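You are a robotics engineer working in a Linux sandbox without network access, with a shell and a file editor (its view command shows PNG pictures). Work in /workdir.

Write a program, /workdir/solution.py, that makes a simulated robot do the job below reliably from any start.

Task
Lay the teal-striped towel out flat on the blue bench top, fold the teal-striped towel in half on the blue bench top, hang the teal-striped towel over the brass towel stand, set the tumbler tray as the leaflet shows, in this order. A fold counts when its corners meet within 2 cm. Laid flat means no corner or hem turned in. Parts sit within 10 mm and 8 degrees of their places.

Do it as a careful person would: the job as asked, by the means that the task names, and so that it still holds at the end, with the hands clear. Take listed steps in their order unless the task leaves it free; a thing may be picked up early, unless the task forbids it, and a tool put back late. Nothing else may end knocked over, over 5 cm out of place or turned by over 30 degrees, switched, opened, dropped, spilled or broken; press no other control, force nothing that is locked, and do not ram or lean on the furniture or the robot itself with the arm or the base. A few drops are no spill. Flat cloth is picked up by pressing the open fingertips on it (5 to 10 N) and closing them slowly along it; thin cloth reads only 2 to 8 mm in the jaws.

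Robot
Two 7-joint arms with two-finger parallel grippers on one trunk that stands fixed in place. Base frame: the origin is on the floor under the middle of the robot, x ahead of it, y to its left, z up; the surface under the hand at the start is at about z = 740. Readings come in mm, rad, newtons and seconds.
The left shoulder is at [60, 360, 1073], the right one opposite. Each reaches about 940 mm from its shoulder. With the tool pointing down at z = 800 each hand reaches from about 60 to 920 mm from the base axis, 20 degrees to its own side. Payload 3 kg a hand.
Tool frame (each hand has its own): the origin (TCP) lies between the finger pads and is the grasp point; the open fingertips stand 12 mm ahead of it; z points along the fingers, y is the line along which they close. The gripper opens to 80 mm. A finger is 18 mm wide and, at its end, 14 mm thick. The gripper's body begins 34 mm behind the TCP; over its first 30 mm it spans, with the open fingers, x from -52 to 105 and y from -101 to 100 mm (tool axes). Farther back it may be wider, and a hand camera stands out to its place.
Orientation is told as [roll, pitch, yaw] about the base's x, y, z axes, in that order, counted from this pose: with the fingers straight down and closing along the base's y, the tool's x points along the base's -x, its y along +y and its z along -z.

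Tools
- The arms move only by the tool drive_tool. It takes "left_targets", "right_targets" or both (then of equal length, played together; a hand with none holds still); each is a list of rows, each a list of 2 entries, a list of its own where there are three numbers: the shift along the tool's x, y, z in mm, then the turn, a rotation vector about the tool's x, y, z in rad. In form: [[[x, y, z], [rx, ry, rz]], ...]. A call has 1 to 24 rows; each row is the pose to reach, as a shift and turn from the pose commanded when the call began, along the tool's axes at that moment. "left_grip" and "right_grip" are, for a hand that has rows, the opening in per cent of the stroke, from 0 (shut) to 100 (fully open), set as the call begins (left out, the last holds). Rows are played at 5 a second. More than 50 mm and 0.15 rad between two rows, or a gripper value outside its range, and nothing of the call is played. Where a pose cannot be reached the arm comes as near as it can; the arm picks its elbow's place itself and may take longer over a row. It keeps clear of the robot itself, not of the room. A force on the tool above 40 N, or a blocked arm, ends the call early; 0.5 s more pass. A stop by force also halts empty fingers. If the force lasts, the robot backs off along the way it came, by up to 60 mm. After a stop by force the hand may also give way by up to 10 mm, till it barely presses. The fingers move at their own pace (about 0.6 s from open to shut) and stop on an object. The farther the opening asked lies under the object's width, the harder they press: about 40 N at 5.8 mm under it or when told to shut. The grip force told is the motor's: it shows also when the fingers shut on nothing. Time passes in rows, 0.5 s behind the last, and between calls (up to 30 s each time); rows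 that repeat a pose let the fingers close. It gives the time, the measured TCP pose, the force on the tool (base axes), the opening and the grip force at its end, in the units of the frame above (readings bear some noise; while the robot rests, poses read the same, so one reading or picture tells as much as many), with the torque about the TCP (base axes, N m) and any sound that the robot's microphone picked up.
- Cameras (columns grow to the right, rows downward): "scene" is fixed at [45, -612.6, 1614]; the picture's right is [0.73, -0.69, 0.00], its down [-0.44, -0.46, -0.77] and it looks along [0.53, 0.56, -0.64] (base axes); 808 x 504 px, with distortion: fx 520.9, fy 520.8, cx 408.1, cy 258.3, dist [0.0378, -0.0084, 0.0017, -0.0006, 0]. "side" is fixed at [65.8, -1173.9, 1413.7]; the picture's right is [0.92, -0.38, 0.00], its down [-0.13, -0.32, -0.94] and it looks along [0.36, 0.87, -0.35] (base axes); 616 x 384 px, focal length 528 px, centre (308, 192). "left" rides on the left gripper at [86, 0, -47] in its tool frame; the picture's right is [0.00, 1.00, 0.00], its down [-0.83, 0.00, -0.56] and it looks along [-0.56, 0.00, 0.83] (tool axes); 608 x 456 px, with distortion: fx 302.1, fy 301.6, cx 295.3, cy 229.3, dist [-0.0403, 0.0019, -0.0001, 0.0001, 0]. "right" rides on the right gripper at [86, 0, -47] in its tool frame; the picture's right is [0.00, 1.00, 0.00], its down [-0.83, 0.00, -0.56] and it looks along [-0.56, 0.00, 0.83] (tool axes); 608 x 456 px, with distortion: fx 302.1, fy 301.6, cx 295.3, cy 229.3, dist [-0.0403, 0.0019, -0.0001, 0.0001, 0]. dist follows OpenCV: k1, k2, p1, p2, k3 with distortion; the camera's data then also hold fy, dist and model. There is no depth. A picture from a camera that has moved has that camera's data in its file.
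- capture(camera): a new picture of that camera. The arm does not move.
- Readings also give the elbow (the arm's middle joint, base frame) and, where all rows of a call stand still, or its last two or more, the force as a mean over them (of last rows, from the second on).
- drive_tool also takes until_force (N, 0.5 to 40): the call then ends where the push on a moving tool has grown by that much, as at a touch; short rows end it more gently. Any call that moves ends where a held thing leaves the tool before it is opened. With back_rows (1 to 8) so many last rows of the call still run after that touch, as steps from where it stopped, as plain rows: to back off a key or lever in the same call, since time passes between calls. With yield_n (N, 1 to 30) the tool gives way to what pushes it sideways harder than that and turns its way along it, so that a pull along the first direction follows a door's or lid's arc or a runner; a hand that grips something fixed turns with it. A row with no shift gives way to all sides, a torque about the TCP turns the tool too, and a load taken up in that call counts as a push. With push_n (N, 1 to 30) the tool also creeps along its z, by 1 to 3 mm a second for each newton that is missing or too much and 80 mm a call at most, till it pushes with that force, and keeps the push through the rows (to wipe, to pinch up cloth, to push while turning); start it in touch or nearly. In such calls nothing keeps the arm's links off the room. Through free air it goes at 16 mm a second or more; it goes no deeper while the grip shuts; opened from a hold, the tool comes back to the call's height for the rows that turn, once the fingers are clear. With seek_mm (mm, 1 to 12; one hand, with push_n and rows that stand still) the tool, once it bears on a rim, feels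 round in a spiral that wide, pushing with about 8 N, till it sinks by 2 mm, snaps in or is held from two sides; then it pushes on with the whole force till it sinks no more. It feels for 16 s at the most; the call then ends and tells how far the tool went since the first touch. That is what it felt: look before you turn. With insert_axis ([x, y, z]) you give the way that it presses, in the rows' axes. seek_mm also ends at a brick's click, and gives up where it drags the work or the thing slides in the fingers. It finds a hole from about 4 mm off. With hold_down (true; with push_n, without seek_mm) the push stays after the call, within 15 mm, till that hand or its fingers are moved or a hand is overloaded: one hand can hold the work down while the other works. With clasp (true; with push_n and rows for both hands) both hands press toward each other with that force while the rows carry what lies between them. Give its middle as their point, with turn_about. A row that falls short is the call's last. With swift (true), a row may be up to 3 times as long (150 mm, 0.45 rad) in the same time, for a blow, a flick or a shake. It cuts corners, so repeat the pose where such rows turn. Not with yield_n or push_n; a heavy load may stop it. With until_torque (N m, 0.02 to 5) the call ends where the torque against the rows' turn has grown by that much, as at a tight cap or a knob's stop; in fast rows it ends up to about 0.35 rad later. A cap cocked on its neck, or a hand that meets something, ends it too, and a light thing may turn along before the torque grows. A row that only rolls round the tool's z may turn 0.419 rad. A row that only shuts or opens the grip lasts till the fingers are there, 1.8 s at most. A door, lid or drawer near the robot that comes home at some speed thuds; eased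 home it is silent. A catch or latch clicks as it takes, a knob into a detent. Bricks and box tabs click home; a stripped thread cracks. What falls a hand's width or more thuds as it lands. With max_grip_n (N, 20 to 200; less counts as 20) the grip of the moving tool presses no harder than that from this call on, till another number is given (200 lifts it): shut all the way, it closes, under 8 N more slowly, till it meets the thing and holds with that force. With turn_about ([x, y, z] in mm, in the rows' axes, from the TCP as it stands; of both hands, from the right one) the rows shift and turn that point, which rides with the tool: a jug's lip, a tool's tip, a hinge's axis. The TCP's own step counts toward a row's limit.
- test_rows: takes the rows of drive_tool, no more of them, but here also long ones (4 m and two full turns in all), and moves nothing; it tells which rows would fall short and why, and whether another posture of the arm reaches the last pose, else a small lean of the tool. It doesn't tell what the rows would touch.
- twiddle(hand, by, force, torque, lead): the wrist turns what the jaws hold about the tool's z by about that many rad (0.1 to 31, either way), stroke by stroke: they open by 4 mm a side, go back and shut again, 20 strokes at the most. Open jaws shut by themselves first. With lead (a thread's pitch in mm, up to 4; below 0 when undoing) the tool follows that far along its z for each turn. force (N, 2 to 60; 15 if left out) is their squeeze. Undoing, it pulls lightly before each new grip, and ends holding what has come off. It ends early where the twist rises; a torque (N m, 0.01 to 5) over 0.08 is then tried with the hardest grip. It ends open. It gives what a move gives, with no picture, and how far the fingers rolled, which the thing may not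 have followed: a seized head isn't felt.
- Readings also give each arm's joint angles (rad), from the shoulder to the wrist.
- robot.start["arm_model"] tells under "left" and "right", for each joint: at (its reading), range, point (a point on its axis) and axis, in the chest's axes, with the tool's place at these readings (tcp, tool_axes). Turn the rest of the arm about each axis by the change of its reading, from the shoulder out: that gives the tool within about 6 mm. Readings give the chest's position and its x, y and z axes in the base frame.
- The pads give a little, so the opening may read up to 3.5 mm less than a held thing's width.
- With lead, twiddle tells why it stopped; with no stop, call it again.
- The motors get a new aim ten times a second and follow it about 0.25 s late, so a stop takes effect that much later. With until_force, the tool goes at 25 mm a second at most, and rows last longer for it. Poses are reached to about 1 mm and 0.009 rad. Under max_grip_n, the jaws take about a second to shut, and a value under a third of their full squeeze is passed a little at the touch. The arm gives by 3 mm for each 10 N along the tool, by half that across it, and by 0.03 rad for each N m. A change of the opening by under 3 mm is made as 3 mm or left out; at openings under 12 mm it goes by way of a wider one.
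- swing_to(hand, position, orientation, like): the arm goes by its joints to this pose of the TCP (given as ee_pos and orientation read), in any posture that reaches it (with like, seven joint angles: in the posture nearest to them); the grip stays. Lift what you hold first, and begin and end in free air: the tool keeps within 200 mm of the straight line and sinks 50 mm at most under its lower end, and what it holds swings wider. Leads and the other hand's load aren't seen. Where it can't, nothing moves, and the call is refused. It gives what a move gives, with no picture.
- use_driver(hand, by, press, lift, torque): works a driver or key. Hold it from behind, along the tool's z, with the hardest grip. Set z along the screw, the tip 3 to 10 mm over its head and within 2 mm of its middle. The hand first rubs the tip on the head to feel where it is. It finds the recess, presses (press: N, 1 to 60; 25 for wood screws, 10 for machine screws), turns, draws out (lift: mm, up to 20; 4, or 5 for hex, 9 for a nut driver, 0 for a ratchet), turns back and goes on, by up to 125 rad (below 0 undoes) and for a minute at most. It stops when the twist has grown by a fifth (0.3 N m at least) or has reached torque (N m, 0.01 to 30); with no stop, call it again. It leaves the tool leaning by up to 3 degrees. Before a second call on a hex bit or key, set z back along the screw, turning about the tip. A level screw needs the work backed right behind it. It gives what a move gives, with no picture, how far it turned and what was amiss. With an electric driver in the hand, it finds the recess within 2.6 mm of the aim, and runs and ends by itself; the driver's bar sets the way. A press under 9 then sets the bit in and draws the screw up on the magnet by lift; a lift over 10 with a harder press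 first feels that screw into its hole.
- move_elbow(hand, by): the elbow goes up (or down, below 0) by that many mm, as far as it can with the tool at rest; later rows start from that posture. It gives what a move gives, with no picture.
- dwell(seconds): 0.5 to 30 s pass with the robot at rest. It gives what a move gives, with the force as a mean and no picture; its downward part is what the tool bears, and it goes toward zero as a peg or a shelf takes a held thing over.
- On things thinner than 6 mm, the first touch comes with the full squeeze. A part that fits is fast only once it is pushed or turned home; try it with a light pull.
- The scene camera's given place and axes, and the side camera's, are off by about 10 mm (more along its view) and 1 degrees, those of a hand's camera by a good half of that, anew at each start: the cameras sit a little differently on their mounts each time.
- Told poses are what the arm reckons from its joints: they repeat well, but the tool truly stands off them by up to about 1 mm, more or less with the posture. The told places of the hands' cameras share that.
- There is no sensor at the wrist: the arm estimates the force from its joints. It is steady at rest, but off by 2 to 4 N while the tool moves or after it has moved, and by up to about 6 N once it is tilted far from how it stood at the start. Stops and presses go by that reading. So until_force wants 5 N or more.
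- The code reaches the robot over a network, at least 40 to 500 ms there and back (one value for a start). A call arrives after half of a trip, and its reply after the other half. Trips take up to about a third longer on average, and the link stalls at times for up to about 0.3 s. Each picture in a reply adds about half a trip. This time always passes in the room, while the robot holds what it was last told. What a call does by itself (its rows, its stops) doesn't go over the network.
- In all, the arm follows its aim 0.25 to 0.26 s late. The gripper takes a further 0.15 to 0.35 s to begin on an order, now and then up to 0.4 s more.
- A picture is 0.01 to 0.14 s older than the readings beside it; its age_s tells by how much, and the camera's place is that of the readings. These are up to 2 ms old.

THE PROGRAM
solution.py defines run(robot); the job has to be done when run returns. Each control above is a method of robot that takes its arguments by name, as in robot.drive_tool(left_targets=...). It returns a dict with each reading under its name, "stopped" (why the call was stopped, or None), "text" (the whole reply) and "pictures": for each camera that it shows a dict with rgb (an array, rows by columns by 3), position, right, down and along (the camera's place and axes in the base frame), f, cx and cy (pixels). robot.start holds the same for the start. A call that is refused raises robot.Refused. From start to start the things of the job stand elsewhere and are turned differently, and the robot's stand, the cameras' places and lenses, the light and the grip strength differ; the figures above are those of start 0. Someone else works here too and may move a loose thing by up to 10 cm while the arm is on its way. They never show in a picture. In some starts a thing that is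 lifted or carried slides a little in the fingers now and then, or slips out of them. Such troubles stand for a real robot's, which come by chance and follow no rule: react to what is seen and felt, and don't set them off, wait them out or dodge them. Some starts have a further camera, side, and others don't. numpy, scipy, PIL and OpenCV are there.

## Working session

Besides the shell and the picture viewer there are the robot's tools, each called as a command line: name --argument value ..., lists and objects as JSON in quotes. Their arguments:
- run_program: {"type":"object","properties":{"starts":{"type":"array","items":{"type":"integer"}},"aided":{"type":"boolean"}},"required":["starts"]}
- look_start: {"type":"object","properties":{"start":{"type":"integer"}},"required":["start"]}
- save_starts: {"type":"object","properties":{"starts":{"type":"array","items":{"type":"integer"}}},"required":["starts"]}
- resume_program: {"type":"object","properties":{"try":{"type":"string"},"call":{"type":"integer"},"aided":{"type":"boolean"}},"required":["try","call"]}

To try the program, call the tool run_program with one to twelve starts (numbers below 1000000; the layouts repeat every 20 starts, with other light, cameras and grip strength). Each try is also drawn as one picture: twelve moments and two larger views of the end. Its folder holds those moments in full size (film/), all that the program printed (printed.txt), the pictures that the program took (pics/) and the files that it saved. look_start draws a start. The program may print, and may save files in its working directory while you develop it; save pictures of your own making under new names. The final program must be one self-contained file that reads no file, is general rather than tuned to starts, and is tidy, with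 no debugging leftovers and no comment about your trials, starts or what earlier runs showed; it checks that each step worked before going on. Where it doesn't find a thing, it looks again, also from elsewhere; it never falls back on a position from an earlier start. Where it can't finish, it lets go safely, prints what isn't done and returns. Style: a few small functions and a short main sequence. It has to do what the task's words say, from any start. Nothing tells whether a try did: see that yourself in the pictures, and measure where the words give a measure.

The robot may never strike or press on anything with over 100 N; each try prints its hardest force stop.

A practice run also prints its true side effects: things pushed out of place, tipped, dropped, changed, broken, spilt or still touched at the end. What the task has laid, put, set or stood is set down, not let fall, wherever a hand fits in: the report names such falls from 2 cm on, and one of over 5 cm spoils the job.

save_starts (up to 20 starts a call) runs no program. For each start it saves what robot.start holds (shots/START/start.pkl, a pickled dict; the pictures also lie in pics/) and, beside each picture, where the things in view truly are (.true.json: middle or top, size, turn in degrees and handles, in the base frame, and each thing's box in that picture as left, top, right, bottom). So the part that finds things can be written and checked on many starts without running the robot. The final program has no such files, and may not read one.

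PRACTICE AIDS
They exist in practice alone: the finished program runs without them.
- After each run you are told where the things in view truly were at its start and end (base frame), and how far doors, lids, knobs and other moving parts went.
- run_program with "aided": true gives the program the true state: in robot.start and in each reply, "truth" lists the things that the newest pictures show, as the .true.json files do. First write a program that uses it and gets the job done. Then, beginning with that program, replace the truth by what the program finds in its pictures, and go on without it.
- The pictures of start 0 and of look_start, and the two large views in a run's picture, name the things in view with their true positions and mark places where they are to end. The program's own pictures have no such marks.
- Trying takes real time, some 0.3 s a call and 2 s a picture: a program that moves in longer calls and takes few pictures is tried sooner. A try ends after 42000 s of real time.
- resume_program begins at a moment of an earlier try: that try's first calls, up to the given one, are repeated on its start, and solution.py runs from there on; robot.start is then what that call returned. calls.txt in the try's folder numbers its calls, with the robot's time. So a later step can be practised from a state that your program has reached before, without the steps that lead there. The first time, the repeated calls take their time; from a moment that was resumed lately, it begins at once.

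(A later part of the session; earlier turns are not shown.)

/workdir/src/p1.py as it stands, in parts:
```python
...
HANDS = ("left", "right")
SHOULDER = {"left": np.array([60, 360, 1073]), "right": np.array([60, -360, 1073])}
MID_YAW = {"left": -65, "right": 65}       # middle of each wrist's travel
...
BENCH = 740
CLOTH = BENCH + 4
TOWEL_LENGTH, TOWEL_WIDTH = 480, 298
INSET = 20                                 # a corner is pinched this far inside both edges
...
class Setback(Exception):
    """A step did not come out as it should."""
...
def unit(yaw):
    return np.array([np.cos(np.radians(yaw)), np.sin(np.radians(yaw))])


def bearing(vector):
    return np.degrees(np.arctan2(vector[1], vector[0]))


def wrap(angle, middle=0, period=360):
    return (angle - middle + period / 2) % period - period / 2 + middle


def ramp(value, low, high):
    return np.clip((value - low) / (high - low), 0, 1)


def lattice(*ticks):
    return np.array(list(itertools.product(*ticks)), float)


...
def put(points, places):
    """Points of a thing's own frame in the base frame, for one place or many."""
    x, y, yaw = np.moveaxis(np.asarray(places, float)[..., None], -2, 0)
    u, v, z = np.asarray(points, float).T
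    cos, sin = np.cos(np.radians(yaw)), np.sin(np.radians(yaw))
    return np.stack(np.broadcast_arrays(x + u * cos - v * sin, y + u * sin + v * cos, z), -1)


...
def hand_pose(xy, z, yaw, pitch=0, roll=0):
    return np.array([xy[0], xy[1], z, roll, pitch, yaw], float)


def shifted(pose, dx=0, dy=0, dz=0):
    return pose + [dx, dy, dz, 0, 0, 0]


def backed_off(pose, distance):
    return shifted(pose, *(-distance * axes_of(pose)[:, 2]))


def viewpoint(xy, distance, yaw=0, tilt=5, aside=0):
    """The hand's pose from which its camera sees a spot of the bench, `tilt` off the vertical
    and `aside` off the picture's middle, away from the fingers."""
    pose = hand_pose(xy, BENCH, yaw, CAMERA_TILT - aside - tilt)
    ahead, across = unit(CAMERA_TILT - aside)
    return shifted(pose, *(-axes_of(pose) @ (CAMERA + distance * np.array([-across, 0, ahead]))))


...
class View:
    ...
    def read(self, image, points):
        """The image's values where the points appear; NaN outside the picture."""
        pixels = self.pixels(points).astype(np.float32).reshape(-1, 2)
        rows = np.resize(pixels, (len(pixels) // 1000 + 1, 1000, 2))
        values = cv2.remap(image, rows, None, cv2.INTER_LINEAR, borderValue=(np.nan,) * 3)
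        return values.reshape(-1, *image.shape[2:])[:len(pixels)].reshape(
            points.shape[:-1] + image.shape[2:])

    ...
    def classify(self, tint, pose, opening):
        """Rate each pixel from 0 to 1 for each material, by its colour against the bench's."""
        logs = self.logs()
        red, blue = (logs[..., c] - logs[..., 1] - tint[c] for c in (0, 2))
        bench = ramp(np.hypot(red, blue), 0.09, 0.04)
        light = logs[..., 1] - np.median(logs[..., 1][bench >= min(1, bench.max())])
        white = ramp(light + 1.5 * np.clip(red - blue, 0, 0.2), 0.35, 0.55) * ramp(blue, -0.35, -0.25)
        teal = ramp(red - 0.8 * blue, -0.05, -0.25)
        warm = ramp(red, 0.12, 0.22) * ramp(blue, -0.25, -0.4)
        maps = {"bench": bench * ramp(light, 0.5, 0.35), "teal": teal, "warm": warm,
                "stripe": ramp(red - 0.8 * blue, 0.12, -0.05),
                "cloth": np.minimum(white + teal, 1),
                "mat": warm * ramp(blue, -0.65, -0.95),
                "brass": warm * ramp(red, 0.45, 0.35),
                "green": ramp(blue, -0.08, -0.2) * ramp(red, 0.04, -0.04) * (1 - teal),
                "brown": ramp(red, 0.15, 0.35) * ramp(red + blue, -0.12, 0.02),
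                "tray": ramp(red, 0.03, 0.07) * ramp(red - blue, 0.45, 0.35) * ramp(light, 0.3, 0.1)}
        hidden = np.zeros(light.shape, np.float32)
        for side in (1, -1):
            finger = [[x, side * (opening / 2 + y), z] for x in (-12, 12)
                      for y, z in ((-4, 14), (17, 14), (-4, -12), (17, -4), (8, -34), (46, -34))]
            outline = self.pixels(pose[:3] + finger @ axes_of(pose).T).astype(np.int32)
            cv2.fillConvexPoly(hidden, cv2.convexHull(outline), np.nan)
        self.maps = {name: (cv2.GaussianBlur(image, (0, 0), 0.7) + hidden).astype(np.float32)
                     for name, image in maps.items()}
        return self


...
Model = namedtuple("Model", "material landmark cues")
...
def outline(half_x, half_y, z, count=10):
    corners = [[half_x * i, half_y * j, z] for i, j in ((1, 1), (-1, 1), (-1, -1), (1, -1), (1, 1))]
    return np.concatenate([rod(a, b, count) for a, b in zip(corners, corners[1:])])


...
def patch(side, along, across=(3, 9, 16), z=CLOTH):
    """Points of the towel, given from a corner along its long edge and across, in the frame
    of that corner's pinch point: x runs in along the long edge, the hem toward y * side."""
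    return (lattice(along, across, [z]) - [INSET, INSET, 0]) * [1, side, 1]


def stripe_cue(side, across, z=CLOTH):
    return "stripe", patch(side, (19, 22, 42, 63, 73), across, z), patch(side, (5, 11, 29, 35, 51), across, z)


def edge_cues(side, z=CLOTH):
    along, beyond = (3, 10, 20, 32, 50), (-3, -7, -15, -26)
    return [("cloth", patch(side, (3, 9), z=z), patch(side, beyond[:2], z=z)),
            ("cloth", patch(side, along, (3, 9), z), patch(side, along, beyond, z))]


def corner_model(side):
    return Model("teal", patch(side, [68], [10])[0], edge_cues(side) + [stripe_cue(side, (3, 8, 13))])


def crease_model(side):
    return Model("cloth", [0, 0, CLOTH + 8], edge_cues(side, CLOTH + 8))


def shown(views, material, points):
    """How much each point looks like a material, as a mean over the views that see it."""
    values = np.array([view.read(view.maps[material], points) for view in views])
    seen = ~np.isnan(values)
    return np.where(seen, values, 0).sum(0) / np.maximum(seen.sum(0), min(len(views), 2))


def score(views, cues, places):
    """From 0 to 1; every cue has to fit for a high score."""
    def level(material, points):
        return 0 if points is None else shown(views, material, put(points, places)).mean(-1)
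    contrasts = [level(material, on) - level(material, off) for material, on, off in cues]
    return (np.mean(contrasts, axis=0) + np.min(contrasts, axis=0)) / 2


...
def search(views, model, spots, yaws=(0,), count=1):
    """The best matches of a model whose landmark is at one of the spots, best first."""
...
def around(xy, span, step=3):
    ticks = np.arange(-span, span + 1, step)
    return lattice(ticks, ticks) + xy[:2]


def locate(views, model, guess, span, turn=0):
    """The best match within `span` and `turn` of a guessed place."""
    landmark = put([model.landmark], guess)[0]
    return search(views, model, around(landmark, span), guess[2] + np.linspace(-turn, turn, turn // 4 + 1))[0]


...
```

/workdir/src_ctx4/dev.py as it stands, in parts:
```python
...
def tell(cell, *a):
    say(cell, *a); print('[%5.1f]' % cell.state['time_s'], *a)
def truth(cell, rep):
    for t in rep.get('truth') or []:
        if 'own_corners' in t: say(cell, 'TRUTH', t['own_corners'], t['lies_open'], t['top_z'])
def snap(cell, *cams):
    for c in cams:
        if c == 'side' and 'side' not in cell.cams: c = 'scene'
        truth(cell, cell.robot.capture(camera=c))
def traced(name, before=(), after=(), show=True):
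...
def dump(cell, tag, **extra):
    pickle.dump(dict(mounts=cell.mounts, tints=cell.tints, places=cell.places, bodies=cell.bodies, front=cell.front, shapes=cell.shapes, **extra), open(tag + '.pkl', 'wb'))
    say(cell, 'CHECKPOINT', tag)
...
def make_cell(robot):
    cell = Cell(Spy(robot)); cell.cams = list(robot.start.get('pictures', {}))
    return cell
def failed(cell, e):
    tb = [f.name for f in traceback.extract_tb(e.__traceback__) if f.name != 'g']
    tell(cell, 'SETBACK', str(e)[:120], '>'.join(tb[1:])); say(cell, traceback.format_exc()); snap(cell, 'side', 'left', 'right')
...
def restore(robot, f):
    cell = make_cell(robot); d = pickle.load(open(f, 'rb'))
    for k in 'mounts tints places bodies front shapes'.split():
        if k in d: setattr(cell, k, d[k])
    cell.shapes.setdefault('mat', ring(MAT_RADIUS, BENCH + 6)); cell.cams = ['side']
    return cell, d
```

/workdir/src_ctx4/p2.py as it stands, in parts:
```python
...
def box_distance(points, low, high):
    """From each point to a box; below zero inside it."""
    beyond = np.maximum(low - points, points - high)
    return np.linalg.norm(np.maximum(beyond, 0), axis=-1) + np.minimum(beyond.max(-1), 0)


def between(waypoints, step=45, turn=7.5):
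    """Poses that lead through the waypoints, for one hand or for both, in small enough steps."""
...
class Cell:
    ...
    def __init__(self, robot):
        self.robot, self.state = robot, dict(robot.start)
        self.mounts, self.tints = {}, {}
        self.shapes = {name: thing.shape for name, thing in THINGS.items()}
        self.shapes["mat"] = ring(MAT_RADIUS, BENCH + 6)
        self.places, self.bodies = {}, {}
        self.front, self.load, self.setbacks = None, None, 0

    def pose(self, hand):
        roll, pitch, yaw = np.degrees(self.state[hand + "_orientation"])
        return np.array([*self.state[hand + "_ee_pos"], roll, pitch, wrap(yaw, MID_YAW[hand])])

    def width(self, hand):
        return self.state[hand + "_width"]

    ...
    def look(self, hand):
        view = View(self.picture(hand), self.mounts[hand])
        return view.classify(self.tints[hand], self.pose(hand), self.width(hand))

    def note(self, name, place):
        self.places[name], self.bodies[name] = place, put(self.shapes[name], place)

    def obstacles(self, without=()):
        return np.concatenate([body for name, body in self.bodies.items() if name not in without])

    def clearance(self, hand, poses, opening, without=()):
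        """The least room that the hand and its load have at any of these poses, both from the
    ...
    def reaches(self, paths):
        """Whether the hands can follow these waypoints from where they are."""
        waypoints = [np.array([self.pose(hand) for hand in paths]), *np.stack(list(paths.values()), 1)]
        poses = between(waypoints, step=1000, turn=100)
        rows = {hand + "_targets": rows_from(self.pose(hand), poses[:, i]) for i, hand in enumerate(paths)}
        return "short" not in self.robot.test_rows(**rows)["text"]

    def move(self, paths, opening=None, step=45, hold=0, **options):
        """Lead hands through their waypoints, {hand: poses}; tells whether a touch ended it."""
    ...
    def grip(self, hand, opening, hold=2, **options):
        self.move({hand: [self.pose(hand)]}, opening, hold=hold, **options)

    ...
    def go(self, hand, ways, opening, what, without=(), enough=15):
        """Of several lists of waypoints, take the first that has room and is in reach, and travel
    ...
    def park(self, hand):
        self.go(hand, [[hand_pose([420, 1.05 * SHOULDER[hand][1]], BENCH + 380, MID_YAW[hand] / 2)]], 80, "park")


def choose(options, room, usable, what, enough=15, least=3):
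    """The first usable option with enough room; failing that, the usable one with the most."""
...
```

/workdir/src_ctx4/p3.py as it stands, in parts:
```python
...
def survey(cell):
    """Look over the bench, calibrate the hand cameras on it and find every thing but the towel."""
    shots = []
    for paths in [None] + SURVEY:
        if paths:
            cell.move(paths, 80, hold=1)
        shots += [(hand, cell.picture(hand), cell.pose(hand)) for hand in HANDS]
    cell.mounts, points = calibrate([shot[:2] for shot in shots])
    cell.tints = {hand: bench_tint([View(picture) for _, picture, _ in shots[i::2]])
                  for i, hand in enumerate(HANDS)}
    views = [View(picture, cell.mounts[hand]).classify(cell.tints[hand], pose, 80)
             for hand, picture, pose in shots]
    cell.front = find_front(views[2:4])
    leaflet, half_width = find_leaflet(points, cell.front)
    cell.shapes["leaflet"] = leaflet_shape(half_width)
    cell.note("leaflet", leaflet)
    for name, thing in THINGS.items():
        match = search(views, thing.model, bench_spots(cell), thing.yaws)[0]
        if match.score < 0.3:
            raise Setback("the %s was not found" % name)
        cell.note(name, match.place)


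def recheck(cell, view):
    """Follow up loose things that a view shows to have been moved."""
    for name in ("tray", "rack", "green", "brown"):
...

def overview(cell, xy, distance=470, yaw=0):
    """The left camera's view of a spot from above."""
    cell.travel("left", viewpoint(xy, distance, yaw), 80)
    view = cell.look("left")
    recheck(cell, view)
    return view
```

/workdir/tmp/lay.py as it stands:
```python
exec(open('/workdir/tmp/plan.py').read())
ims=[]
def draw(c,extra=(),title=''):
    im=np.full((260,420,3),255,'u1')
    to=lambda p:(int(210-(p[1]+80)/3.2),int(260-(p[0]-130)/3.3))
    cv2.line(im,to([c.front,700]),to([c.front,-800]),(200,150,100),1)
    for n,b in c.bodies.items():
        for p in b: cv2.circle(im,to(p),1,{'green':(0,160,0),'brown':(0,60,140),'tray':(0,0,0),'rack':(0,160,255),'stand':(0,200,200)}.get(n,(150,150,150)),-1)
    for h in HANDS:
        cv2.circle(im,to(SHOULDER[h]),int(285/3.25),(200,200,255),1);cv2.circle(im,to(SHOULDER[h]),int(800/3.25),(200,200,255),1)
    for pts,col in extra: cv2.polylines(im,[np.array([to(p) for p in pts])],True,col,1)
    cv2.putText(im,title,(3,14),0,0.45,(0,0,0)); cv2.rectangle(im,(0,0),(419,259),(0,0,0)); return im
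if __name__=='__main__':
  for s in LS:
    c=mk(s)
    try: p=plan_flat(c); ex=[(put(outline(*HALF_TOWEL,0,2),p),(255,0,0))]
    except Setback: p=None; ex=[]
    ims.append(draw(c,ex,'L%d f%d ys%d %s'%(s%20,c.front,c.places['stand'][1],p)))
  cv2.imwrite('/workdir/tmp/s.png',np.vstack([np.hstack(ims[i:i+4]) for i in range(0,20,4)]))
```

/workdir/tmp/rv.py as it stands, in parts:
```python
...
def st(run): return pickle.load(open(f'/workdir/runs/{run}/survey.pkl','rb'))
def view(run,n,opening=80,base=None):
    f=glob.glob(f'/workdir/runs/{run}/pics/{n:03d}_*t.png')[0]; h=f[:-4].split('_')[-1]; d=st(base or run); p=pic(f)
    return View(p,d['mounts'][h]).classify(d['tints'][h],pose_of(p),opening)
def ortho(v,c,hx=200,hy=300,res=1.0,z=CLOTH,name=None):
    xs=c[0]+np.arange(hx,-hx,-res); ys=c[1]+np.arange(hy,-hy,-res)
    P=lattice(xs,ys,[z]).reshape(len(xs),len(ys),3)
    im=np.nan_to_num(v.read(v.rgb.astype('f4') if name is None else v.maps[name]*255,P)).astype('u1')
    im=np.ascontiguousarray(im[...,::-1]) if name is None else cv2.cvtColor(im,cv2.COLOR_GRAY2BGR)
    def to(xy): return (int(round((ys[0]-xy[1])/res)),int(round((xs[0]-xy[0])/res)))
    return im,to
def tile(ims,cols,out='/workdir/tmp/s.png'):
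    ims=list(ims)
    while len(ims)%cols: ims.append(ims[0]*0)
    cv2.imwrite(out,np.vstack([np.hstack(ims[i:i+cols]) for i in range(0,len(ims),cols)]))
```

View /workdir/tmp/s.png

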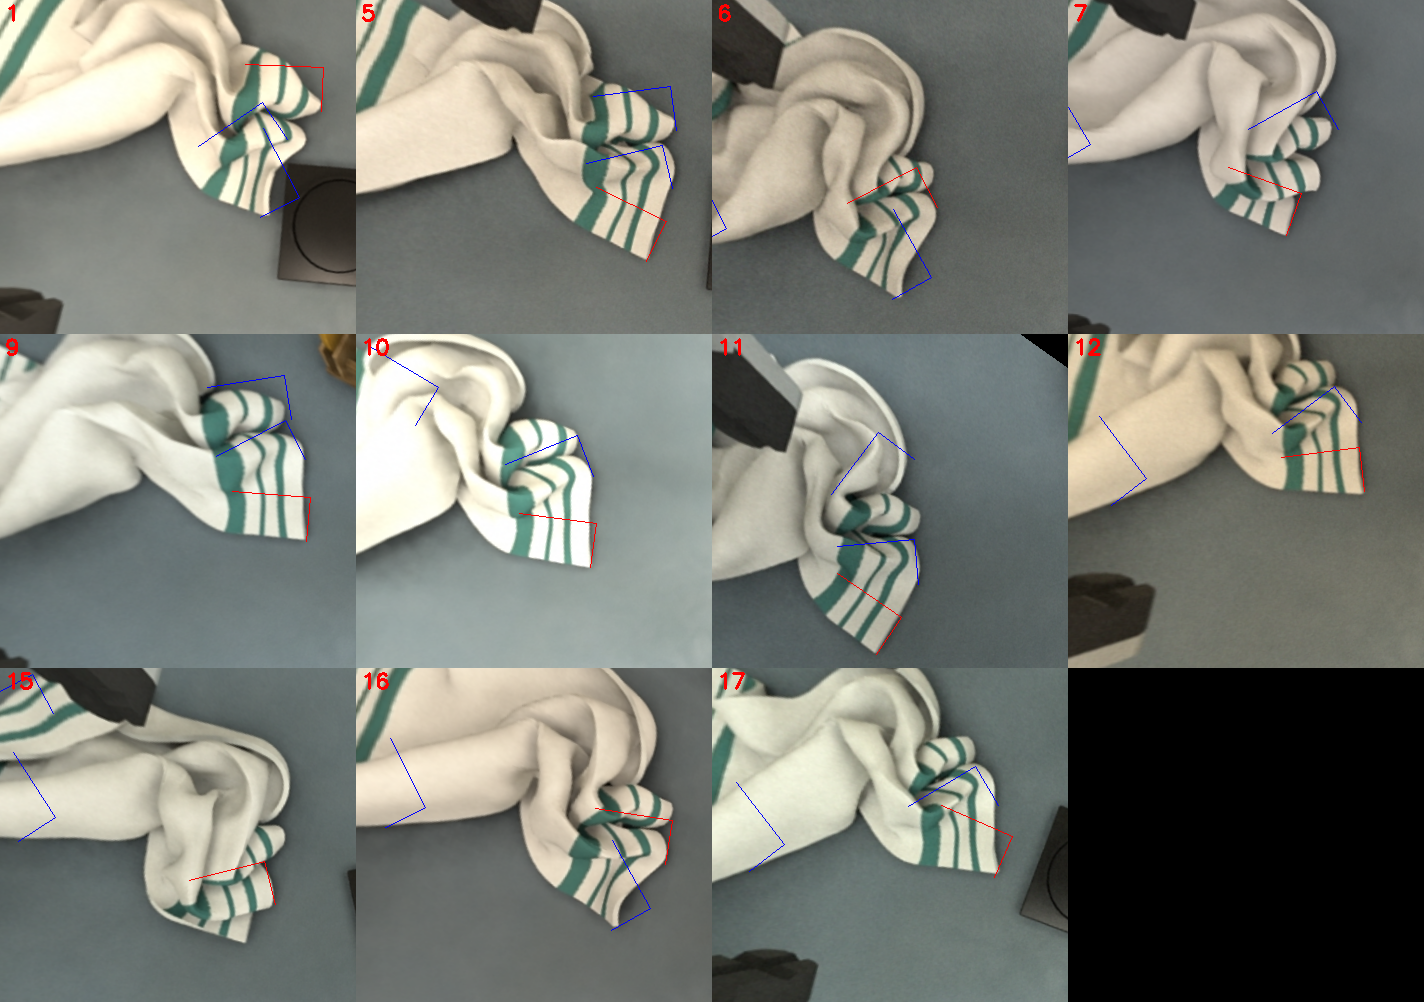

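```bash
cd /workdir && cat > tmp/a.py <<'E'
exec(open('/workdir/tmp/rv.py').read())
def tip_model(side):
    along=(6,14,24,34,46)
    inside=patch(side,along,(3,7))
    return Model("teal", patch(side,[66],[8])[0],[("cloth",patch(side,(4,9),(4,9,14)),patch(side,(-4,-9),(4,9,14))),
       ("cloth",inside,patch(side,along,(-3,-7))),
       ("cloth",inside,patch(side,(-8,6,20,34),(-14,-22,-32))),
       ("stripe",patch(side,(62,66,70),(4,9)),None)])
ims=[]
for s,n in ((1,36),(5,34),(6,34),(7,33),(9,34),(10,35),(11,41),(12,33),(15,36),(16,34),(17,35)):
    r='020_start%d'%s; v=view(r,n); d=st(r)
    c=np.array([d['front']+170,d['places']['stand'][1]-380])
    im,to=ortho(v,c,150,160,0.9)
    m=tip_model(-1); g=np.array([*c,80.]); lm=put([m.landmark],g)[0]
    ms=search([v],m,around(lm,150),80+np.linspace(-56,56,15),3)
    for i,k in enumerate(ms):
        P=put(patch(-1,(70,0),(0,)).tolist()+patch(-1,(0,),(40,)).tolist(),k.place)
        cv2.polylines(im,[np.array([to(p) for p in P])],False,(0,0,255) if i==0 else (255,0,0),1)
    bare=[score([v],[stripe_cue(-1,a)],ms[0].place) for a in ((10,),(20,),(28,),(36,),(44,),(52,))]
    print(s,[round(float(k.score),2) for k in ms],[round(float(score([v],[c],ms[0].place)),2) for c in m.cues],np.round(bare,2).tolist())
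    cv2.putText(im,str(s),(5,20),0,0.7,(0,0,255),2)
    ims.append(im)
tile(ims,4)
E
python3 tmp/a.py
```

```text
1 [0.79, 0.66, 0.42] [0.88, 0.76, 0.86, 0.76] [0.1, -0.1, -0.15, -0.18, -0.25, -0.27]
5 [0.97, 0.6, 0.53] [1.0, 0.96, 0.96, 0.99] [0.62, 0.51, 0.4, 0.42, 0.72, 0.41]
6 [0.74, 0.57, 0.4] [0.72, 0.79, 0.79, 0.72] [0.24, -0.05, -0.03, -0.1, -0.07, -0.37]
7 [0.96, 0.79, 0.46] [1.0, 0.95, 0.95, 0.95] [0.55, 0.41, -0.14, 0.22, -0.28, -0.65]
9 [0.96, 0.57, 0.51] [1.0, 0.96, 0.96, 0.96] [0.61, 0.51, 0.44, 0.58, 0.73, 0.53]
10 [0.74, 0.47, 0.46] [0.71, 0.71, 0.71, 1.0] [0.48, 0.33, 0.27, 0.22, 0.11, -0.14]
11 [0.97, 0.8, 0.66] [1.0, 0.97, 0.97, 0.97] [0.58, 0.58, 0.58, 0.59, 0.61, 0.65]
12 [0.93, 0.54, 0.48] [0.99, 0.93, 0.93, 0.92] [0.59, 0.46, 0.36, 0.37, 0.41, 0.13]
15 [0.92, 0.74, 0.43] [1.0, 0.91, 0.91, 0.92] [0.59, 0.13, 0.17, -0.28, -0.48, -0.09]
16 [0.67, 0.65, 0.6] [0.72, 0.57, 0.8, 1.0] [0.1, 0.29, -0.18, 0.51, 0.1, -0.55]
17 [0.93, 0.54, 0.51] [0.96, 0.93, 0.93, 0.93] [0.59, 0.42, 0.26, 0.28, 0.08, -0.07]
```

View /workdir/tmp/s.png

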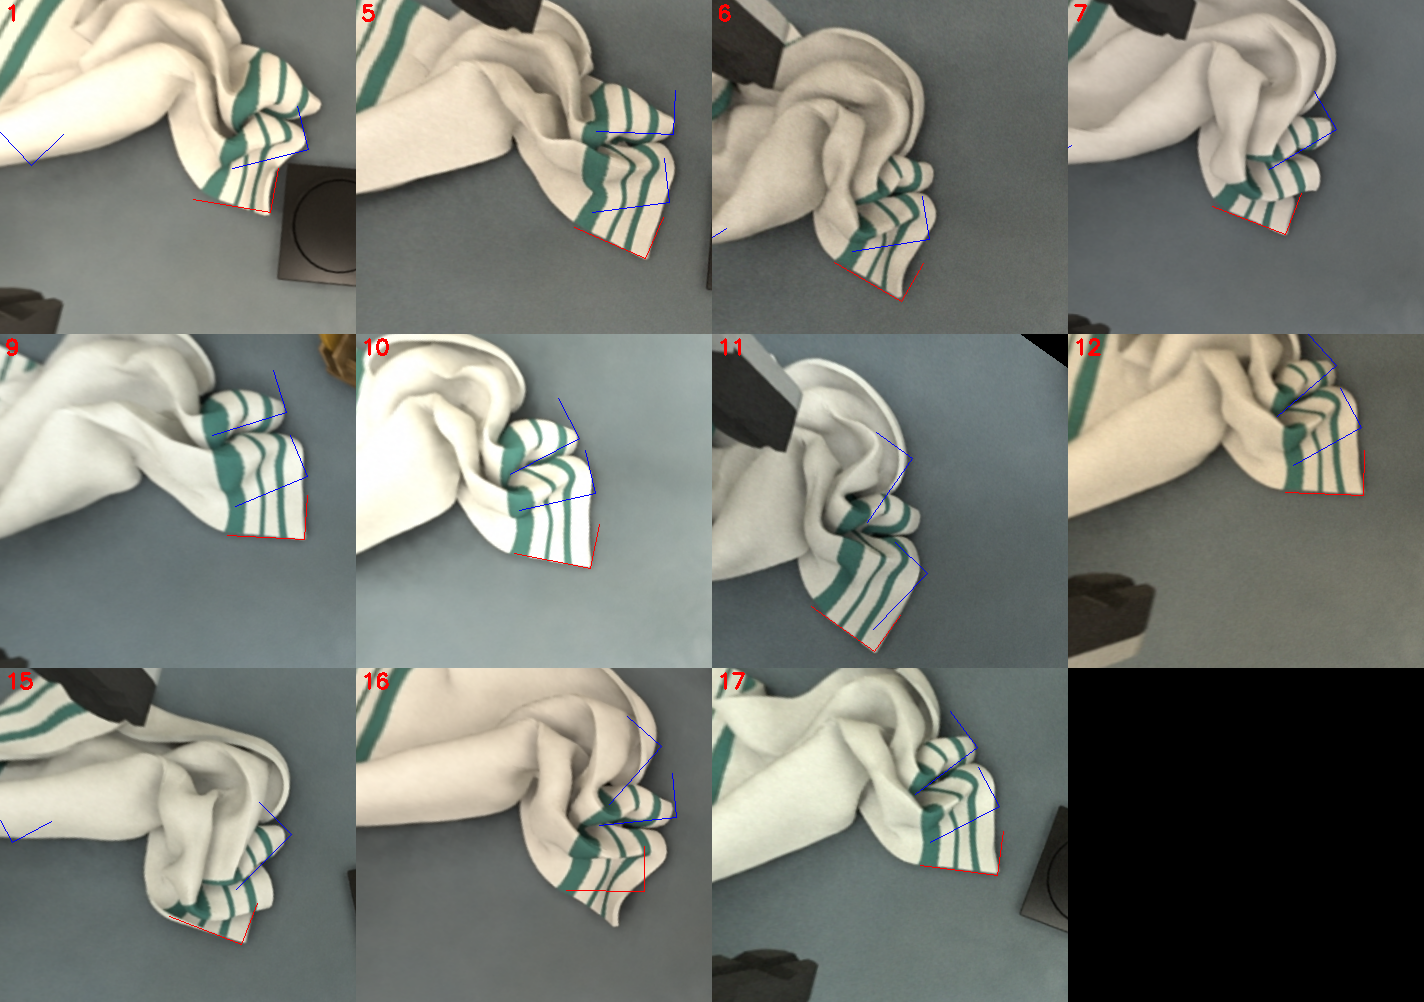

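```bash
cd /workdir && python3 - <<'E'
p='/workdir/src/p1.py'; s=open(p).read()
a=s.index('def edge_cues'); b=s.index('def shown')
s=s[:a]+'''def edge_cues(side, z=CLOTH):
    along, across = (6, 14, 24, 34, 46), (4, 9, 14)
    return [("cloth", patch(side, (4, 9), across, z), patch(side, (-4, -9), across, z)),
            ("cloth", patch(side, along, (3, 7), z), patch(side, along, (-3, -7), z))]


def corner_model(side):
    """A corner that lies flat."""
    return Model("teal", patch(side, [68], [10])[0], edge_cues(side) + [stripe_cue(side, (3, 9, 16))])


def tip_model(side):
    """A corner that sticks out of a heap, however bent; a pleat has more cloth beside it."""
    free = "cloth", patch(side, (6, 20, 34), (3, 7)), patch(side, (-8, 6, 20, 34), (-14, -22, -32))
    striped = "striped", patch(side, (22, 42, 60), [6]), None
    return Model("striped", patch(side, [55], [8])[0], edge_cues(side) + [free, striped])


def crease_model(side):
    return Model("cloth", [0, 0, CLOTH + 8], edge_cues(side, CLOTH + 8))


'''+s[b:]
s=s.replace('''                "stripe": ramp(red - 0.8 * blue, 0.12, -0.05),
''','''                "stripe": ramp(red - 0.8 * blue, 0.12, -0.05),
                "striped": cv2.dilate(teal, np.ones((21, 21))),
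''')
s=s.replace('''def stripe_cue(side, across, z=CLOTH):
    return "stripe", patch(side, (19, 22, 42, 63, 73), across, z), patch(side, (5, 11, 29, 35, 51), across, z)''','''def stripe_cue(side, across):
    return "stripe", patch(side, (19, 22, 42, 63, 73), across), patch(side, (5, 11, 29, 35, 51), across)''')
open(p,'w').write(s)

p='/workdir/src/p3.py'; s=open(p).read()
a=s.index('def overview')
s=s[:a]+'''def overview(cell, xy, distance=470):
    """The left camera's view of a spot from above, with the right arm and the fingers out of its way."""
    cell.park("right")
    ways = [[viewpoint(xy, distance - less, yaw, tilt, 10)]
            for less in (0, 60) for yaw in (0, -30) for tilt in np.roll((15, 22, 8), cell.setbacks)]
    cell.go("left", ways, 0, "look at the towel")
    view = cell.look("left")
    recheck(cell, view)
    return view
'''
open(p,'w').write(s)
E
cat > src/p4.py <<'E'


# ------------------------------------------------------------ handling cloth

# A place of the towel to pinch: how it looks, and the hand's yaw against the place's.
Grasp = namedtuple("Grasp", "model place turn")
PINCH = 36                                 # the fingers' opening before a pinch


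def both(place, along, z, gap, left=(0, 0), right=(0, 0)):
    """Poses of both hands, `gap` apart across a place's x, cameras outward, with (roll, pitch)."""
    spots = put([[along, gap / 2, z], [along, -gap / 2, z]], place)
    return np.array([[*spots[0], *left, place[2] - 90], [*spots[1], *right, place[2] + 90]])


def split(waypoints):
    return dict(zip(HANDS, np.swapaxes(waypoints, 0, 1)))


def hands(cell):
    return np.array([cell.pose(hand) for hand in HANDS])


def held(cell):
    """The place midway between the hands, and the gap between them."""
    left, right = hands(cell)[:, :2]
    return np.array([*(left + right) / 2, bearing(left - right) - 90]), np.linalg.norm(left - right)


def path_room(cell, waypoints, opening=20):
    paths = split(between(waypoints, 30))
    return min(cell.clearance(hand, paths[hand], opening, ["tray"]) for hand in HANDS)


def carry(cell, waypoints, step=30, **options):
    """Move both hands, which must still hold the towel afterwards."""
    touched = cell.move(split(waypoints), step=step, **options)
    if min(map(cell.width, HANDS)) < 1:
        raise Setback("the towel slipped out of the fingers")
    return touched


def approach(hand, place, turn=0, pitch=0):
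    """The hand's way down to cloth that lies at a place, ending just over it."""
    height = CLOTH + 9 * abs(np.sin(np.radians(pitch)))
    tips = hand_pose(place, height, wrap(place[2] + turn, MID_YAW[hand]), pitch)
    return np.array([backed_off(tips, distance) for distance in (112, 62, 17)])


def relocate(view, grasp, span, turn=24):
    place, fit = locate([view], grasp.model, grasp.place, span, turn)
    if fit < 0.5:
        raise Setback("the towel is not where it was seen")
    return grasp._replace(place=place)


def pinch(cell, hand, grasp, pitches=(0, 10, 20, 30)):
    """Pinch the cloth, after a close look at it."""
    for _ in range(4):
        ways = [approach(hand, grasp.place, grasp.turn + twist, pitch) for twist in (0, 20, -20) for pitch in pitches]
        way = cell.go(hand, ways, PINCH, "pinch the towel", ["tray"], 12)
        expected, grasp = grasp.place, relocate(cell.look(hand), grasp, 30)
        dx, dy, turn = grasp.place - expected
        if np.hypot(dx, dy) < 12 and abs(turn) < 15:
            cell.move({hand: way[1:] + [dx, dy, 0, 0, 0, turn]})
            cell.grip(hand, PINCH, push_n=7)
            cell.grip(hand, 0, hold=3, push_n=7, max_grip_n=200)
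            if cell.width(hand) > 1.5:
                return
            cell.move({hand: [backed_off(cell.pose(hand), 40)]})
    raise Setback("the fingers did not catch the towel")


def slide(cell, hand, strokes, opening, z=CLOTH):
    """Slide something flat along under the fingertips, by the first of the (spot, shift) that has room."""
    def way(spot, shift, turn, pitch):
        down = shifted(approach(hand, [*spot, MID_YAW[hand]], turn, pitch), dz=z - CLOTH)
        return np.r_[down, shifted(down[::-1], *shift)]

    ways = [way(*stroke, turn, pitch) for stroke in strokes
            for turn in (0, -25, 25, -65, 65, -105, 105) for pitch in (0, 15, 30)]
    way = cell.go(hand, ways, opening, "slide it", ["tray", "mat"], 10)
    cell.move({hand: way[1:3]})
    cell.grip(hand, opening, push_n=7)
    cell.move({hand: [cell.pose(hand) + way[3] - way[2]]}, step=12, push_n=7)
    cell.move({hand: way[-1:]})


def release_path(poses, outward):
    """The hands' way as they let go of two corners so that these fall outward, and rise."""
    away = shifted(poses, *(22 * outward))
    return [away, np.array([backed_off(pose, 60) for pose in away])]


def release(cell, poses, outward):
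    away, up = release_path(poses, outward)
    cell.move(split([away]), 44, step=5)
    cell.move(split([up]))


# ------------------------------------------------------------ laying it flat

# The towel's own frame has x across it and y along it. Its corners by their signs:
CORNERS = NEAR_LEFT, NEAR_RIGHT, FAR_LEFT, FAR_RIGHT = (-1, 1), (-1, -1), (1, 1), (1, -1)
HALF_TOWEL = np.array([TOWEL_WIDTH, TOWEL_LENGTH]) / 2
# The hands' way as they lay the towel down toward the robot: x in its frame, z and their lean back.
LAY = [(185, 1030, 20), (145, 1002, 20), (20, 885, 10), (-75, 800, 0), (-103, 772, 0)]


def side_of(corner):
    return -corner[0] * corner[1]


def find_corner(view, make_model, corner, middle, span=240):
    """The best match for one corner of a towel that lies round a spot."""
    guess = np.array([*(middle[:2] + [0, 100 * corner[1]]), -90 * corner[1]])
    return locate([view], make_model(side_of(corner)), guess, span, 56)


def slack(spots):
    """For each corner, by how much and which way it lies too near the others for a flat towel."""
    flat = np.array(CORNERS) * (HALF_TOWEL - INSET)
    spans = spots[:, None] - spots
    lengths = np.linalg.norm(spans, axis=2)
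    short = np.maximum(np.linalg.norm(flat[:, None] - flat, axis=2) - lengths, 0)
    pulls = spans * (short / np.maximum(lengths, 1))[..., None]
    return pulls[range(4), short.argmax(1)]


def bench_room(cell, places, without=()):
    """How far the flat towel, at each place, keeps from the things on the bench and from its edge."""
    points = cell.obstacles(without)
    offsets = points[None, points[:, 2] < BENCH + 45, :2] - places[:, None, :2]
    local = np.stack([(offsets * unit(places[:, 2] + turn).T[:, None]).sum(-1) for turn in (0, 90)], -1)
    to_edge = put(outline(*HALF_TOWEL, 0, 2), places)[..., 0].min(1) - cell.front
    return np.minimum(box_distance(local, -HALF_TOWEL, HALF_TOWEL).min(1), to_edge)


def lay_path(cell, place, gap=440):
    """The left hand leans away from the rail, the right one from its own shoulder, as far as needed."""
    left, right = both(place, LAY[-1][0], 0, gap)[:, :2]
    left_pitch = np.interp(cell.places["stand"][1] - left[1], [75, 92, 112, 132], [45, 35, 20, 0])
    right_pitch = np.interp(np.linalg.norm(right - SHOULDER["right"][:2]), [250, 330], [35, 0])
    return [both(place, along, z, gap, (lean, left_pitch), (-lean, right_pitch)) for along, z, lean in LAY]


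def plan_flat(cell):
    """The place for the flat towel, between the stand and the other things."""
    def path(place):
        poses = lay_path(cell, place)
        return poses + release_path(poses[-1], -unit(0))
    beside = cell.places["stand"][1] - TOWEL_LENGTH / 2
    places = lattice(cell.front + np.arange(170, 275, 10), beside - np.arange(50, 150, 5), [0])
    cramp = np.linalg.norm(places[:, :2] - [130, 220] - SHOULDER["right"][:2], axis=1)
    merit = (0.5 * np.minimum(bench_room(cell, places), 25) + np.minimum(bench_room(cell, places, ["tray"]), 15)
             + 0.2 * np.minimum(cramp, 290) - 0.05 * places[:, 0] - 0.05 * abs(places[:, 1] - beside + 90))
    return choose(places[np.argsort(-merit)], lambda place: path_room(cell, path(place)),
                  lambda place: cell.reaches(split(path(place))), "lay the towel out", enough=10)


def look_for_right_corner(cell, spot):
    ways = [[viewpoint(spot, 300, yaw, 24)] for yaw in (75, 45, 105)]
    cell.go("right", ways, 0, "look at the towel")
    view = cell.look("right")
    return view, relocate(view, Grasp(tip_model(-1), np.array([*spot[:2], 80]), 0), 150, 56)


def take_near_edge(cell, view, middle):
    """Pinch the left corner and draw it aside; tease the right one out of its pleats and pinch it."""
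    left, right = (find_corner(view, tip_model, corner, middle) for corner in (NEAR_LEFT, NEAR_RIGHT))
    if left.score < 0.5:
        raise Setback("no corner of the towel shows")
    pinch(cell, "left", Grasp(tip_model(1), left.place, 0))
    aside = hand_pose([max(left.place[0], 320), cell.places["stand"][1] - 150], BENCH + 90, -90)
    cell.move({"left": [backed_off(cell.pose("left"), 40), aside]}, step=25)
    view, grasp = look_for_right_corner(cell, right.place if right.score > 0.6 else aside[:2] - [0, 300])
    if score([view], [stripe_cue(-1, (20, 28, 36, 44))], grasp.place) < 0.2:
        tip, shift = put(patch(-1, [14], [6]), grasp.place)[0, :2], 40 * unit(grasp.place[2] + 90)
        slide(cell, "right", [(tip, shift)], 0)
        grasp = look_for_right_corner(cell, tip + shift)[1]
    pinch(cell, "right", grasp, (0, 10, 20, 30))


def spread(cell, place):
    """Lift the towel by the two corners in the hands, stretch it and lay it down at a place."""
    start = hands(cell)
    start[:, 2] = BENCH + 280
    start[:, 0] = np.maximum(start[:, 0], 380)
    carry(cell, [start, both(place, 100, BENCH + 380, 390)])
    taut = carry(cell, [both(place, 100, BENCH + 380, 442)], step=5, until_force=10)
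    path = lay_path(cell, place, held(cell)[1] - 10 * taut - 4)
    carry(cell, path[:1], hold=2)
    carry(cell, path[1:], step=20)
    release(cell, path[-1], -unit(0))


def slide_clear(cell, place):
    """Draw the flat towel off whatever it lies on; tells whether that was needed."""
    shifts = lattice(range(-40, 41, 5), range(0, 81, 5), [0])
    room = bench_room(cell, place + shifts)
    best = np.argmax(np.minimum(room, 6) - 0.05 * np.linalg.norm(shifts, axis=1))
    needed = room[len(room) // 2 - 8] < min(-4, room[best] - 10)
    if needed:
        slide(cell, "left", [(put([[0, along, 0]], place)[0, :2], shifts[best, :2]) for along in (215, 190, 160)], 70)
    return needed


def flat_step(cell):
    """Tells whether the towel lies flat; if not, does the next thing toward that."""
    view = overview(cell, cell.towel)
    matches = [find_corner(view, corner_model, corner, cell.towel) for corner in CORNERS]
    spots, fits = np.array([match.place[:2] for match in matches]), [match.score for match in matches]
    pulls = slack(spots)
    short = np.linalg.norm(pulls, axis=1)
    DEBUG(cell, 'flat', np.round(fits, 2).tolist(), short, spots.ravel())
    if min(fits) > 0.45 and short.max() < 60:
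        cell.towel = np.array([*spots.mean(0), bearing(np.array(CORNERS)[:, 1] @ spots) - 90])
        if short.max() < 10:
            return not slide_clear(cell, cell.towel)
        worst = np.argmax(short[:2] - 10 * np.array(fits[:2]))
        if short[worst] > 6:
            return slide(cell, HANDS[worst], [(spots[worst], pulls[worst] * (1 + 6 / short[worst]))], 0)
    place = plan_flat(cell)
    take_near_edge(cell, view, cell.towel)
    cell.towel = place
    return spread(cell, place)
E
cat > src/p5.py <<'E'


# ---------------------------------------------------------------- folding it

HEM_GAP = TOWEL_WIDTH - 2 * INSET
# The hands' way (x from the lower hem, z) as they lay the towel away from the robot and fold it back.
FOLD = [(-45, 1235), (5, 1205), (60, 1168), (275, 980), (215, 930), (115, 860)]
GIVE_WAY = np.array([0, 0, 45, -30, 0, 0])  # the left hand leans out of the right arm's way


def find_hem(cell):
    """The grasps at the two corners of the towel's right hem."""
    guess = put([[0, -160, 0]], cell.towel)[0]
    view = overview(cell, guess, 420)
    near, far = (find_corner(view, corner_model, corner, guess, 200) for corner in (NEAR_RIGHT, FAR_RIGHT))
    if min(near.score, far.score) < 0.45 or abs(np.linalg.norm(near.place[:2] - far.place[:2]) - HEM_GAP) > 30:
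        raise Setback("the towel's hem was not found")
    yaw = bearing(far.place - near.place)
    cell.towel = np.array([*(near.place + far.place)[:2] / 2 + (HALF_TOWEL[1] - INSET) * unit(yaw + 90), yaw])
    return Grasp(corner_model(-1), near.place, -90), Grasp(corner_model(1), far.place, 90)


def hem_shift(cell, near, far):
    """The least slide of the towel that gives both hands room at its hem."""
    def room(shift, margin):
        left, right = approach("left", near.place + shift, near.turn), approach("right", far.place + shift, far.turn, 10)
        return min(cell.clearance("left", [*left, left[-1] + GIVE_WAY], PINCH, ["tray"]),
                   cell.clearance("right", right, PINCH, ["tray"])) - margin
    if room(np.zeros(3), 0) >= 12:
        return None
    shifts = lattice(-np.arange(0, np.clip(near.place[0] - cell.front - 20, 1, 120), 10), range(0, 221, 20), [0])
    shifts = shifts[np.argsort(np.linalg.norm(shifts, axis=1))]
    return choose(shifts, lambda shift: room(shift, 12), lambda shift: True, "take the hem")[:2]


def turn_path(cell, place):
    """Lift the towel by its hem and turn it until the hem faces the robot."""
    start, end = held(cell)[0], np.array([*put([[FOLD[0][0], 0, 0]], place)[0, :2], place[2]])
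    roll, pitch = cell.pose("left")[3], cell.pose("right")[4]
    waypoints = []
    for moved, turned, z in ((0.1, 0, 860), (0.6, 0.25, 1040), (1, 0.6, 1200), (1, 1, FOLD[0][1])):
        middle = start + (end - start) * [moved, moved, turned]
        middle[0] = max(middle[0], 400)
        waypoints.append(both(middle, 0, z, HEM_GAP - 12, (roll * (1 - turned), 0), (0, pitch * (1 - turned))))
    return waypoints + fold_path(place)[:1]


def fold_path(place):
    return [both(place, along, z, HEM_GAP - 6) for along, z in FOLD]


def plan_fold(cell):
    """The place for the middle of the lower hem, with room to pinch the crease later."""
    def path(place):
        return fold_path(place) + [both(place, 20, BENCH + 30, HEM_GAP), both(place, 240, BENCH + 20, HEM_GAP)]
    places = lattice(max(cell.front + 30, 280) + np.arange(0, 81, 20),
                     cell.places["stand"][1] - np.array([295, 275, 315, 335]), [0])
    return choose(places, lambda place: path_room(cell, path(place), 44),
                  lambda place: cell.reaches(split(turn_path(cell, place) + path(place))), "fold the towel")


def hem_corners(views, hem, span):
    """The pinch points of a hem's left and right corner, each from its own view."""
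    guesses = put([[INSET, HEM_GAP / 2, hem[2]], [INSET, -HEM_GAP / 2, hem[2]]], hem)
    matches = [locate([view], corner_model(side), guess, span, 16) for view, side, guess in zip(views, (-1, 1), guesses)]
    corners = np.array([match.place[:2] for match in matches])
    if min(match.score for match in matches) < 0.5 or abs(np.linalg.norm(corners[0] - corners[1]) - HEM_GAP) > 25:
        raise Setback("a corner of the hem is turned in")
    return corners


def hem_place(corners):
    yaw = bearing(corners[0] - corners[1]) - 90
    return np.array([*(corners.mean(0) - INSET * unit(yaw)), yaw])


def fold_step(cell):
    """Tells whether the towel has been folded hem to hem; does the next thing toward that."""
    near, far = find_hem(cell)
    shift = hem_shift(cell, near, far)
    if shift is not None:
        slide(cell, "left", [(put([[0, -110, 0]], cell.towel)[0, :2], shift)], 70)
        cell.towel = cell.towel + [*shift, 0]
        return False
    pinch(cell, "left", near, (0,))
    cell.move({"left": [cell.pose("left") + GIVE_WAY]})
    pinch(cell, "right", far, (10, 0, 20))
    hem = plan_fold(cell)
    carry(cell, turn_path(cell, hem), hold=4)
    carry(cell, fold_path(hem), step=20)
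    lower = hem_corners([cell.look(hand) for hand in HANDS], hem, 60)
    cell.towel = hem = hem_place(lower)
    path = [both(hem, along, z, HEM_GAP - 4) for along, z in ((68, 800), (44, 774))]
    carry(cell, path, step=15)
    release(cell, path[-1], -unit(hem[2]))
    view = overview(cell, put([[100, 0, 0]], hem)[0], 380)
    upper = hem_corners([view, view], hem, 40)
    DEBUG(cell, "fold error", (upper - lower).ravel(), hem)
    if np.linalg.norm(upper - lower, axis=1).max() > 17:
        raise Setback("the corners of the fold do not meet")
    return True


# ---------------------------------------------------------------- hanging it

# The hands' way over the rail: how far they are on its near side (-y), z, and the share of the left one's turn.
DRAPE = [(140, 1210, 0), (-22, 1210, 0), (-22, 1082, 0.15), (25, 1062, 0.3),
         (75, 1025, 0.6), (100, 960, 0.9), (72, 882, 1)]
RIGHT_ROLL = 75


def drape_path(cell, gap, lean):
    """Poses in which the cloth leaves both hands' fingertips along one line. At a far stand
    the hands lean away from the robot, for reach."""
    stand = cell.places["stand"]
    far = ramp(stand[0], 560, 710)
    place = stand - [*(15 * far * unit(stand[2])), 90]
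    waypoints = []
    for along, z, share in DRAPE:
        poses = both(place, along, z - 20, gap, (-45 * share, 25 * far * (1 - share) - lean * share), (RIGHT_ROLL, 0))
        poses[1, 5] -= 20 * far
        waypoints.append(np.array([backed_off(pose, 20) for pose in poses]))
    return waypoints


def hang_path(cell, lean):
    """Lift the towel by its crease, turn it along the rail and drape it."""
    start, gap = held(cell)
    drape = drape_path(cell, min(gap, HEM_GAP) - 2, lean)
    lift = both(start, -30, 950, gap - 2)
    end = np.array([*drape[0][:, :2].mean(0), -90])
    turn = [both(start + (end - start) * [1, moved, turned], -20, z, gap - 4, right=(RIGHT_ROLL * turned, 0))
            for moved, turned, z in ((0.2, 0.3, 1140), (0.5, 0.65, 1200))]
    return [lift] + turn + drape + [np.array([backed_off(pose, 70) for pose in drape[-1]])]


def hang_step(cell):
    """Take the folded towel by its crease and hang it over the rail."""
    hem = cell.towel
    creases = put([[TOWEL_LENGTH / 2 - INSET, side * HEM_GAP / 2, hem[2] + 180] for side in (1, -1)], hem)
    view = cell.look("left")
    grasps = [relocate(view, Grasp(crease_model(side), place, 90 * side), 40) for side, place in zip((1, -1), creases)]
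    for hand, grasp in zip(HANDS, grasps):
        pinch(cell, hand, grasp)
    lean = choose((8, 0, 16), lambda lean: 20, lambda lean: cell.reaches(split(hang_path(cell, lean))), "hang the towel")
    path = hang_path(cell, lean)
    carry(cell, path[:4], hold=3)
    carry(cell, path[4:5], step=20, hold=4)
    carry(cell, path[5:-1], step=20)
    cell.move(split(path[-2:-1]), 30, hold=4)
    cell.move(split(path[-1:]), step=15)
    return True
E
python3 - <<'E'
p='/workdir/src/p2.py'; s=open(p).read()
s=s.replace("self.front, self.load, self.setbacks = None, None, 0","self.front, self.towel, self.load, self.setbacks = None, None, None, 0")
open(p,'w').write(s)
p='/workdir/src/p3.py'; s=open(p).read()
s=s.replace('''        cell.note(name, match.place)


def recheck''','''        cell.note(name, match.place)
    cell.towel = np.array([cell.front + 180, cell.places["stand"][1] - 330, 0])


def recheck''')
open(p,'w').write(s)
p='/workdir/src/dev.py'; s=open(p).read()
s=s.replace("def truth(","DEBUG = tell\ndef truth(",1).replace("front=cell.front,","front=cell.front, towel=cell.towel,").replace("bodies front shapes","bodies front shapes towel")
open(p,'w').write(s)
E
cat > src/t.py <<'E'
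for n in 'survey plan_flat slide hem_shift plan_fold release'.split(): traced(n)
traced('pinch'); traced('carry')
def repeat(cell, step, n=5):
    for _ in range(n):
        if step(cell): return
    raise Setback('too many ' + step.__name__)
def run(robot):
    cell = make_cell(robot)
    try:
        survey(cell); dump(cell, 'survey')
        repeat(cell, flat_step); dump(cell, 'flat'); snap(cell, 'side')
        repeat(cell, fold_step); dump(cell, 'fold'); snap(cell, 'side')
        global carry
        c = carry
        def carry(cell, *a, **k): r = c(cell, *a, **k); snap(cell, 'side'); return r
        hang_step(cell); snap(cell, 'side', 'left', 'right'); cell.park('right'); cell.park('left'); snap(cell, 'side', 'scene'); tell(cell, 'DONE')
    except Exception as e:
        failed(cell, e)
E
./make.sh src/dev.py src/t.py
cat > tmp/a.py <<'E'
exec(open('/workdir/tmp/rv.py').read())
for s,n in ((1,36),(5,34),(6,34),(7,33),(9,34),(10,35),(11,41),(12,33),(15,36),(16,34),(17,35)):
    r='020_start%d'%s; v=view(r,n); d=st(r)
    c=np.array([d['front']+170,d['places']['stand'][1]-380])
    m=tip_model(-1); g=np.array([*c,80.]); lm=put([m.landmark],g)[0]
    t=time.time(); ms=search([v],m,around(lm,150),80+np.linspace(-56,56,15),2)
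    v0=view(r,19 if s in(1,6,10,15) else 18); mid=np.array([d['front']+180,d['places']['stand'][1]-330])
    print(s,[(k.place.round().tolist(),round(float(k.score),2)) for k in ms],'%.2f'%score([v],[stripe_cue(-1,(20,28,36,44))],ms[0].place),[(k.place.round().tolist(),round(float(k.score),2)) for k in (find_corner(v0,tip_model,c,mid) for c in CORNERS[:2])],'%.1f'%(time.time()-t))
E
python3 tmp/a.py; python3 tmp/lay.py
```

```text
1336 solution.py
1 [([566.0, -61.0, 127.0], 0.85), ([517.0, -36.0, 73.0], 0.85)] -0.20 [([529.0, 150.0, -100.0], 0.92), ([517.0, -45.0, 76.0], 0.93)] 0.3
5 [([332.0, -208.0, 66.0], 0.92), ([436.0, -225.0, 87.0], 0.62)] 0.54 [([338.0, -11.0, -88.0], 0.8), ([330.0, -211.0, 63.0], 0.86)] 0.4
6 [([345.0, -137.0, 151.0], 0.87), ([298.0, -117.0, 61.0], 0.87)] -0.25 [([330.0, 78.0, -103.0], 0.83), ([343.0, -140.0, 140.0], 0.88)] 0.3
7 [([399.0, -44.0, 66.0], 0.97), ([475.0, -74.0, 120.0], 0.8)] 0.02 [([464.0, 140.0, -123.0], 0.87), ([400.0, -45.0, 68.0], 0.89)] 0.3
9 [([374.0, -15.0, 86.0], 0.89), ([479.0, 7.0, 107.0], 0.56)] 0.58 [([311.0, 165.0, -56.0], 0.78), ([373.0, -17.0, 86.0], 0.91)] 0.3
10 [([349.0, -154.0, 78.0], 0.72), ([443.0, -133.0, 139.0], 0.53)] 0.22 [([303.0, 42.0, -78.0], 0.84), ([350.0, -152.0, 83.0], 0.84)] 0.4
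11 [([278.0, 98.0, 53.0], 0.97), ([320.0, 76.0, 145.0], 0.83)] 0.61 [([321.0, 286.0, -100.0], 0.93), ([276.0, 96.0, 50.0], 0.85)] 0.3
12 [([515.0, -8.0, 82.0], 0.86), ([602.0, 41.0, 135.0], 0.59)] 0.29 [([448.0, 189.0, -85.0], 0.93), ([519.0, -10.0, 93.0], 0.9)] 0.3
15 [([415.0, -63.0, 75.0], 0.97), ([485.0, -91.0, 133.0], 0.81)] 0.03 [([487.0, 126.0, -114.0], 0.84), ([412.0, -71.0, 73.0], 0.89)] 0.3
16 [([385.0, -38.0, 58.0], 0.84), ([425.0, -70.0, 130.0], 0.82)] -0.02 [([439.0, 146.0, -114.0], 0.95), ([382.0, -48.0, 55.0], 0.93)] 0.3
17 [([475.0, -0.0, 84.0], 0.93), ([572.0, 26.0, 119.0], 0.6)] 0.34 [([419.0, 197.0, -84.0], 0.93), ([476.0, -3.0, 85.0], 0.85)] 0.4
```

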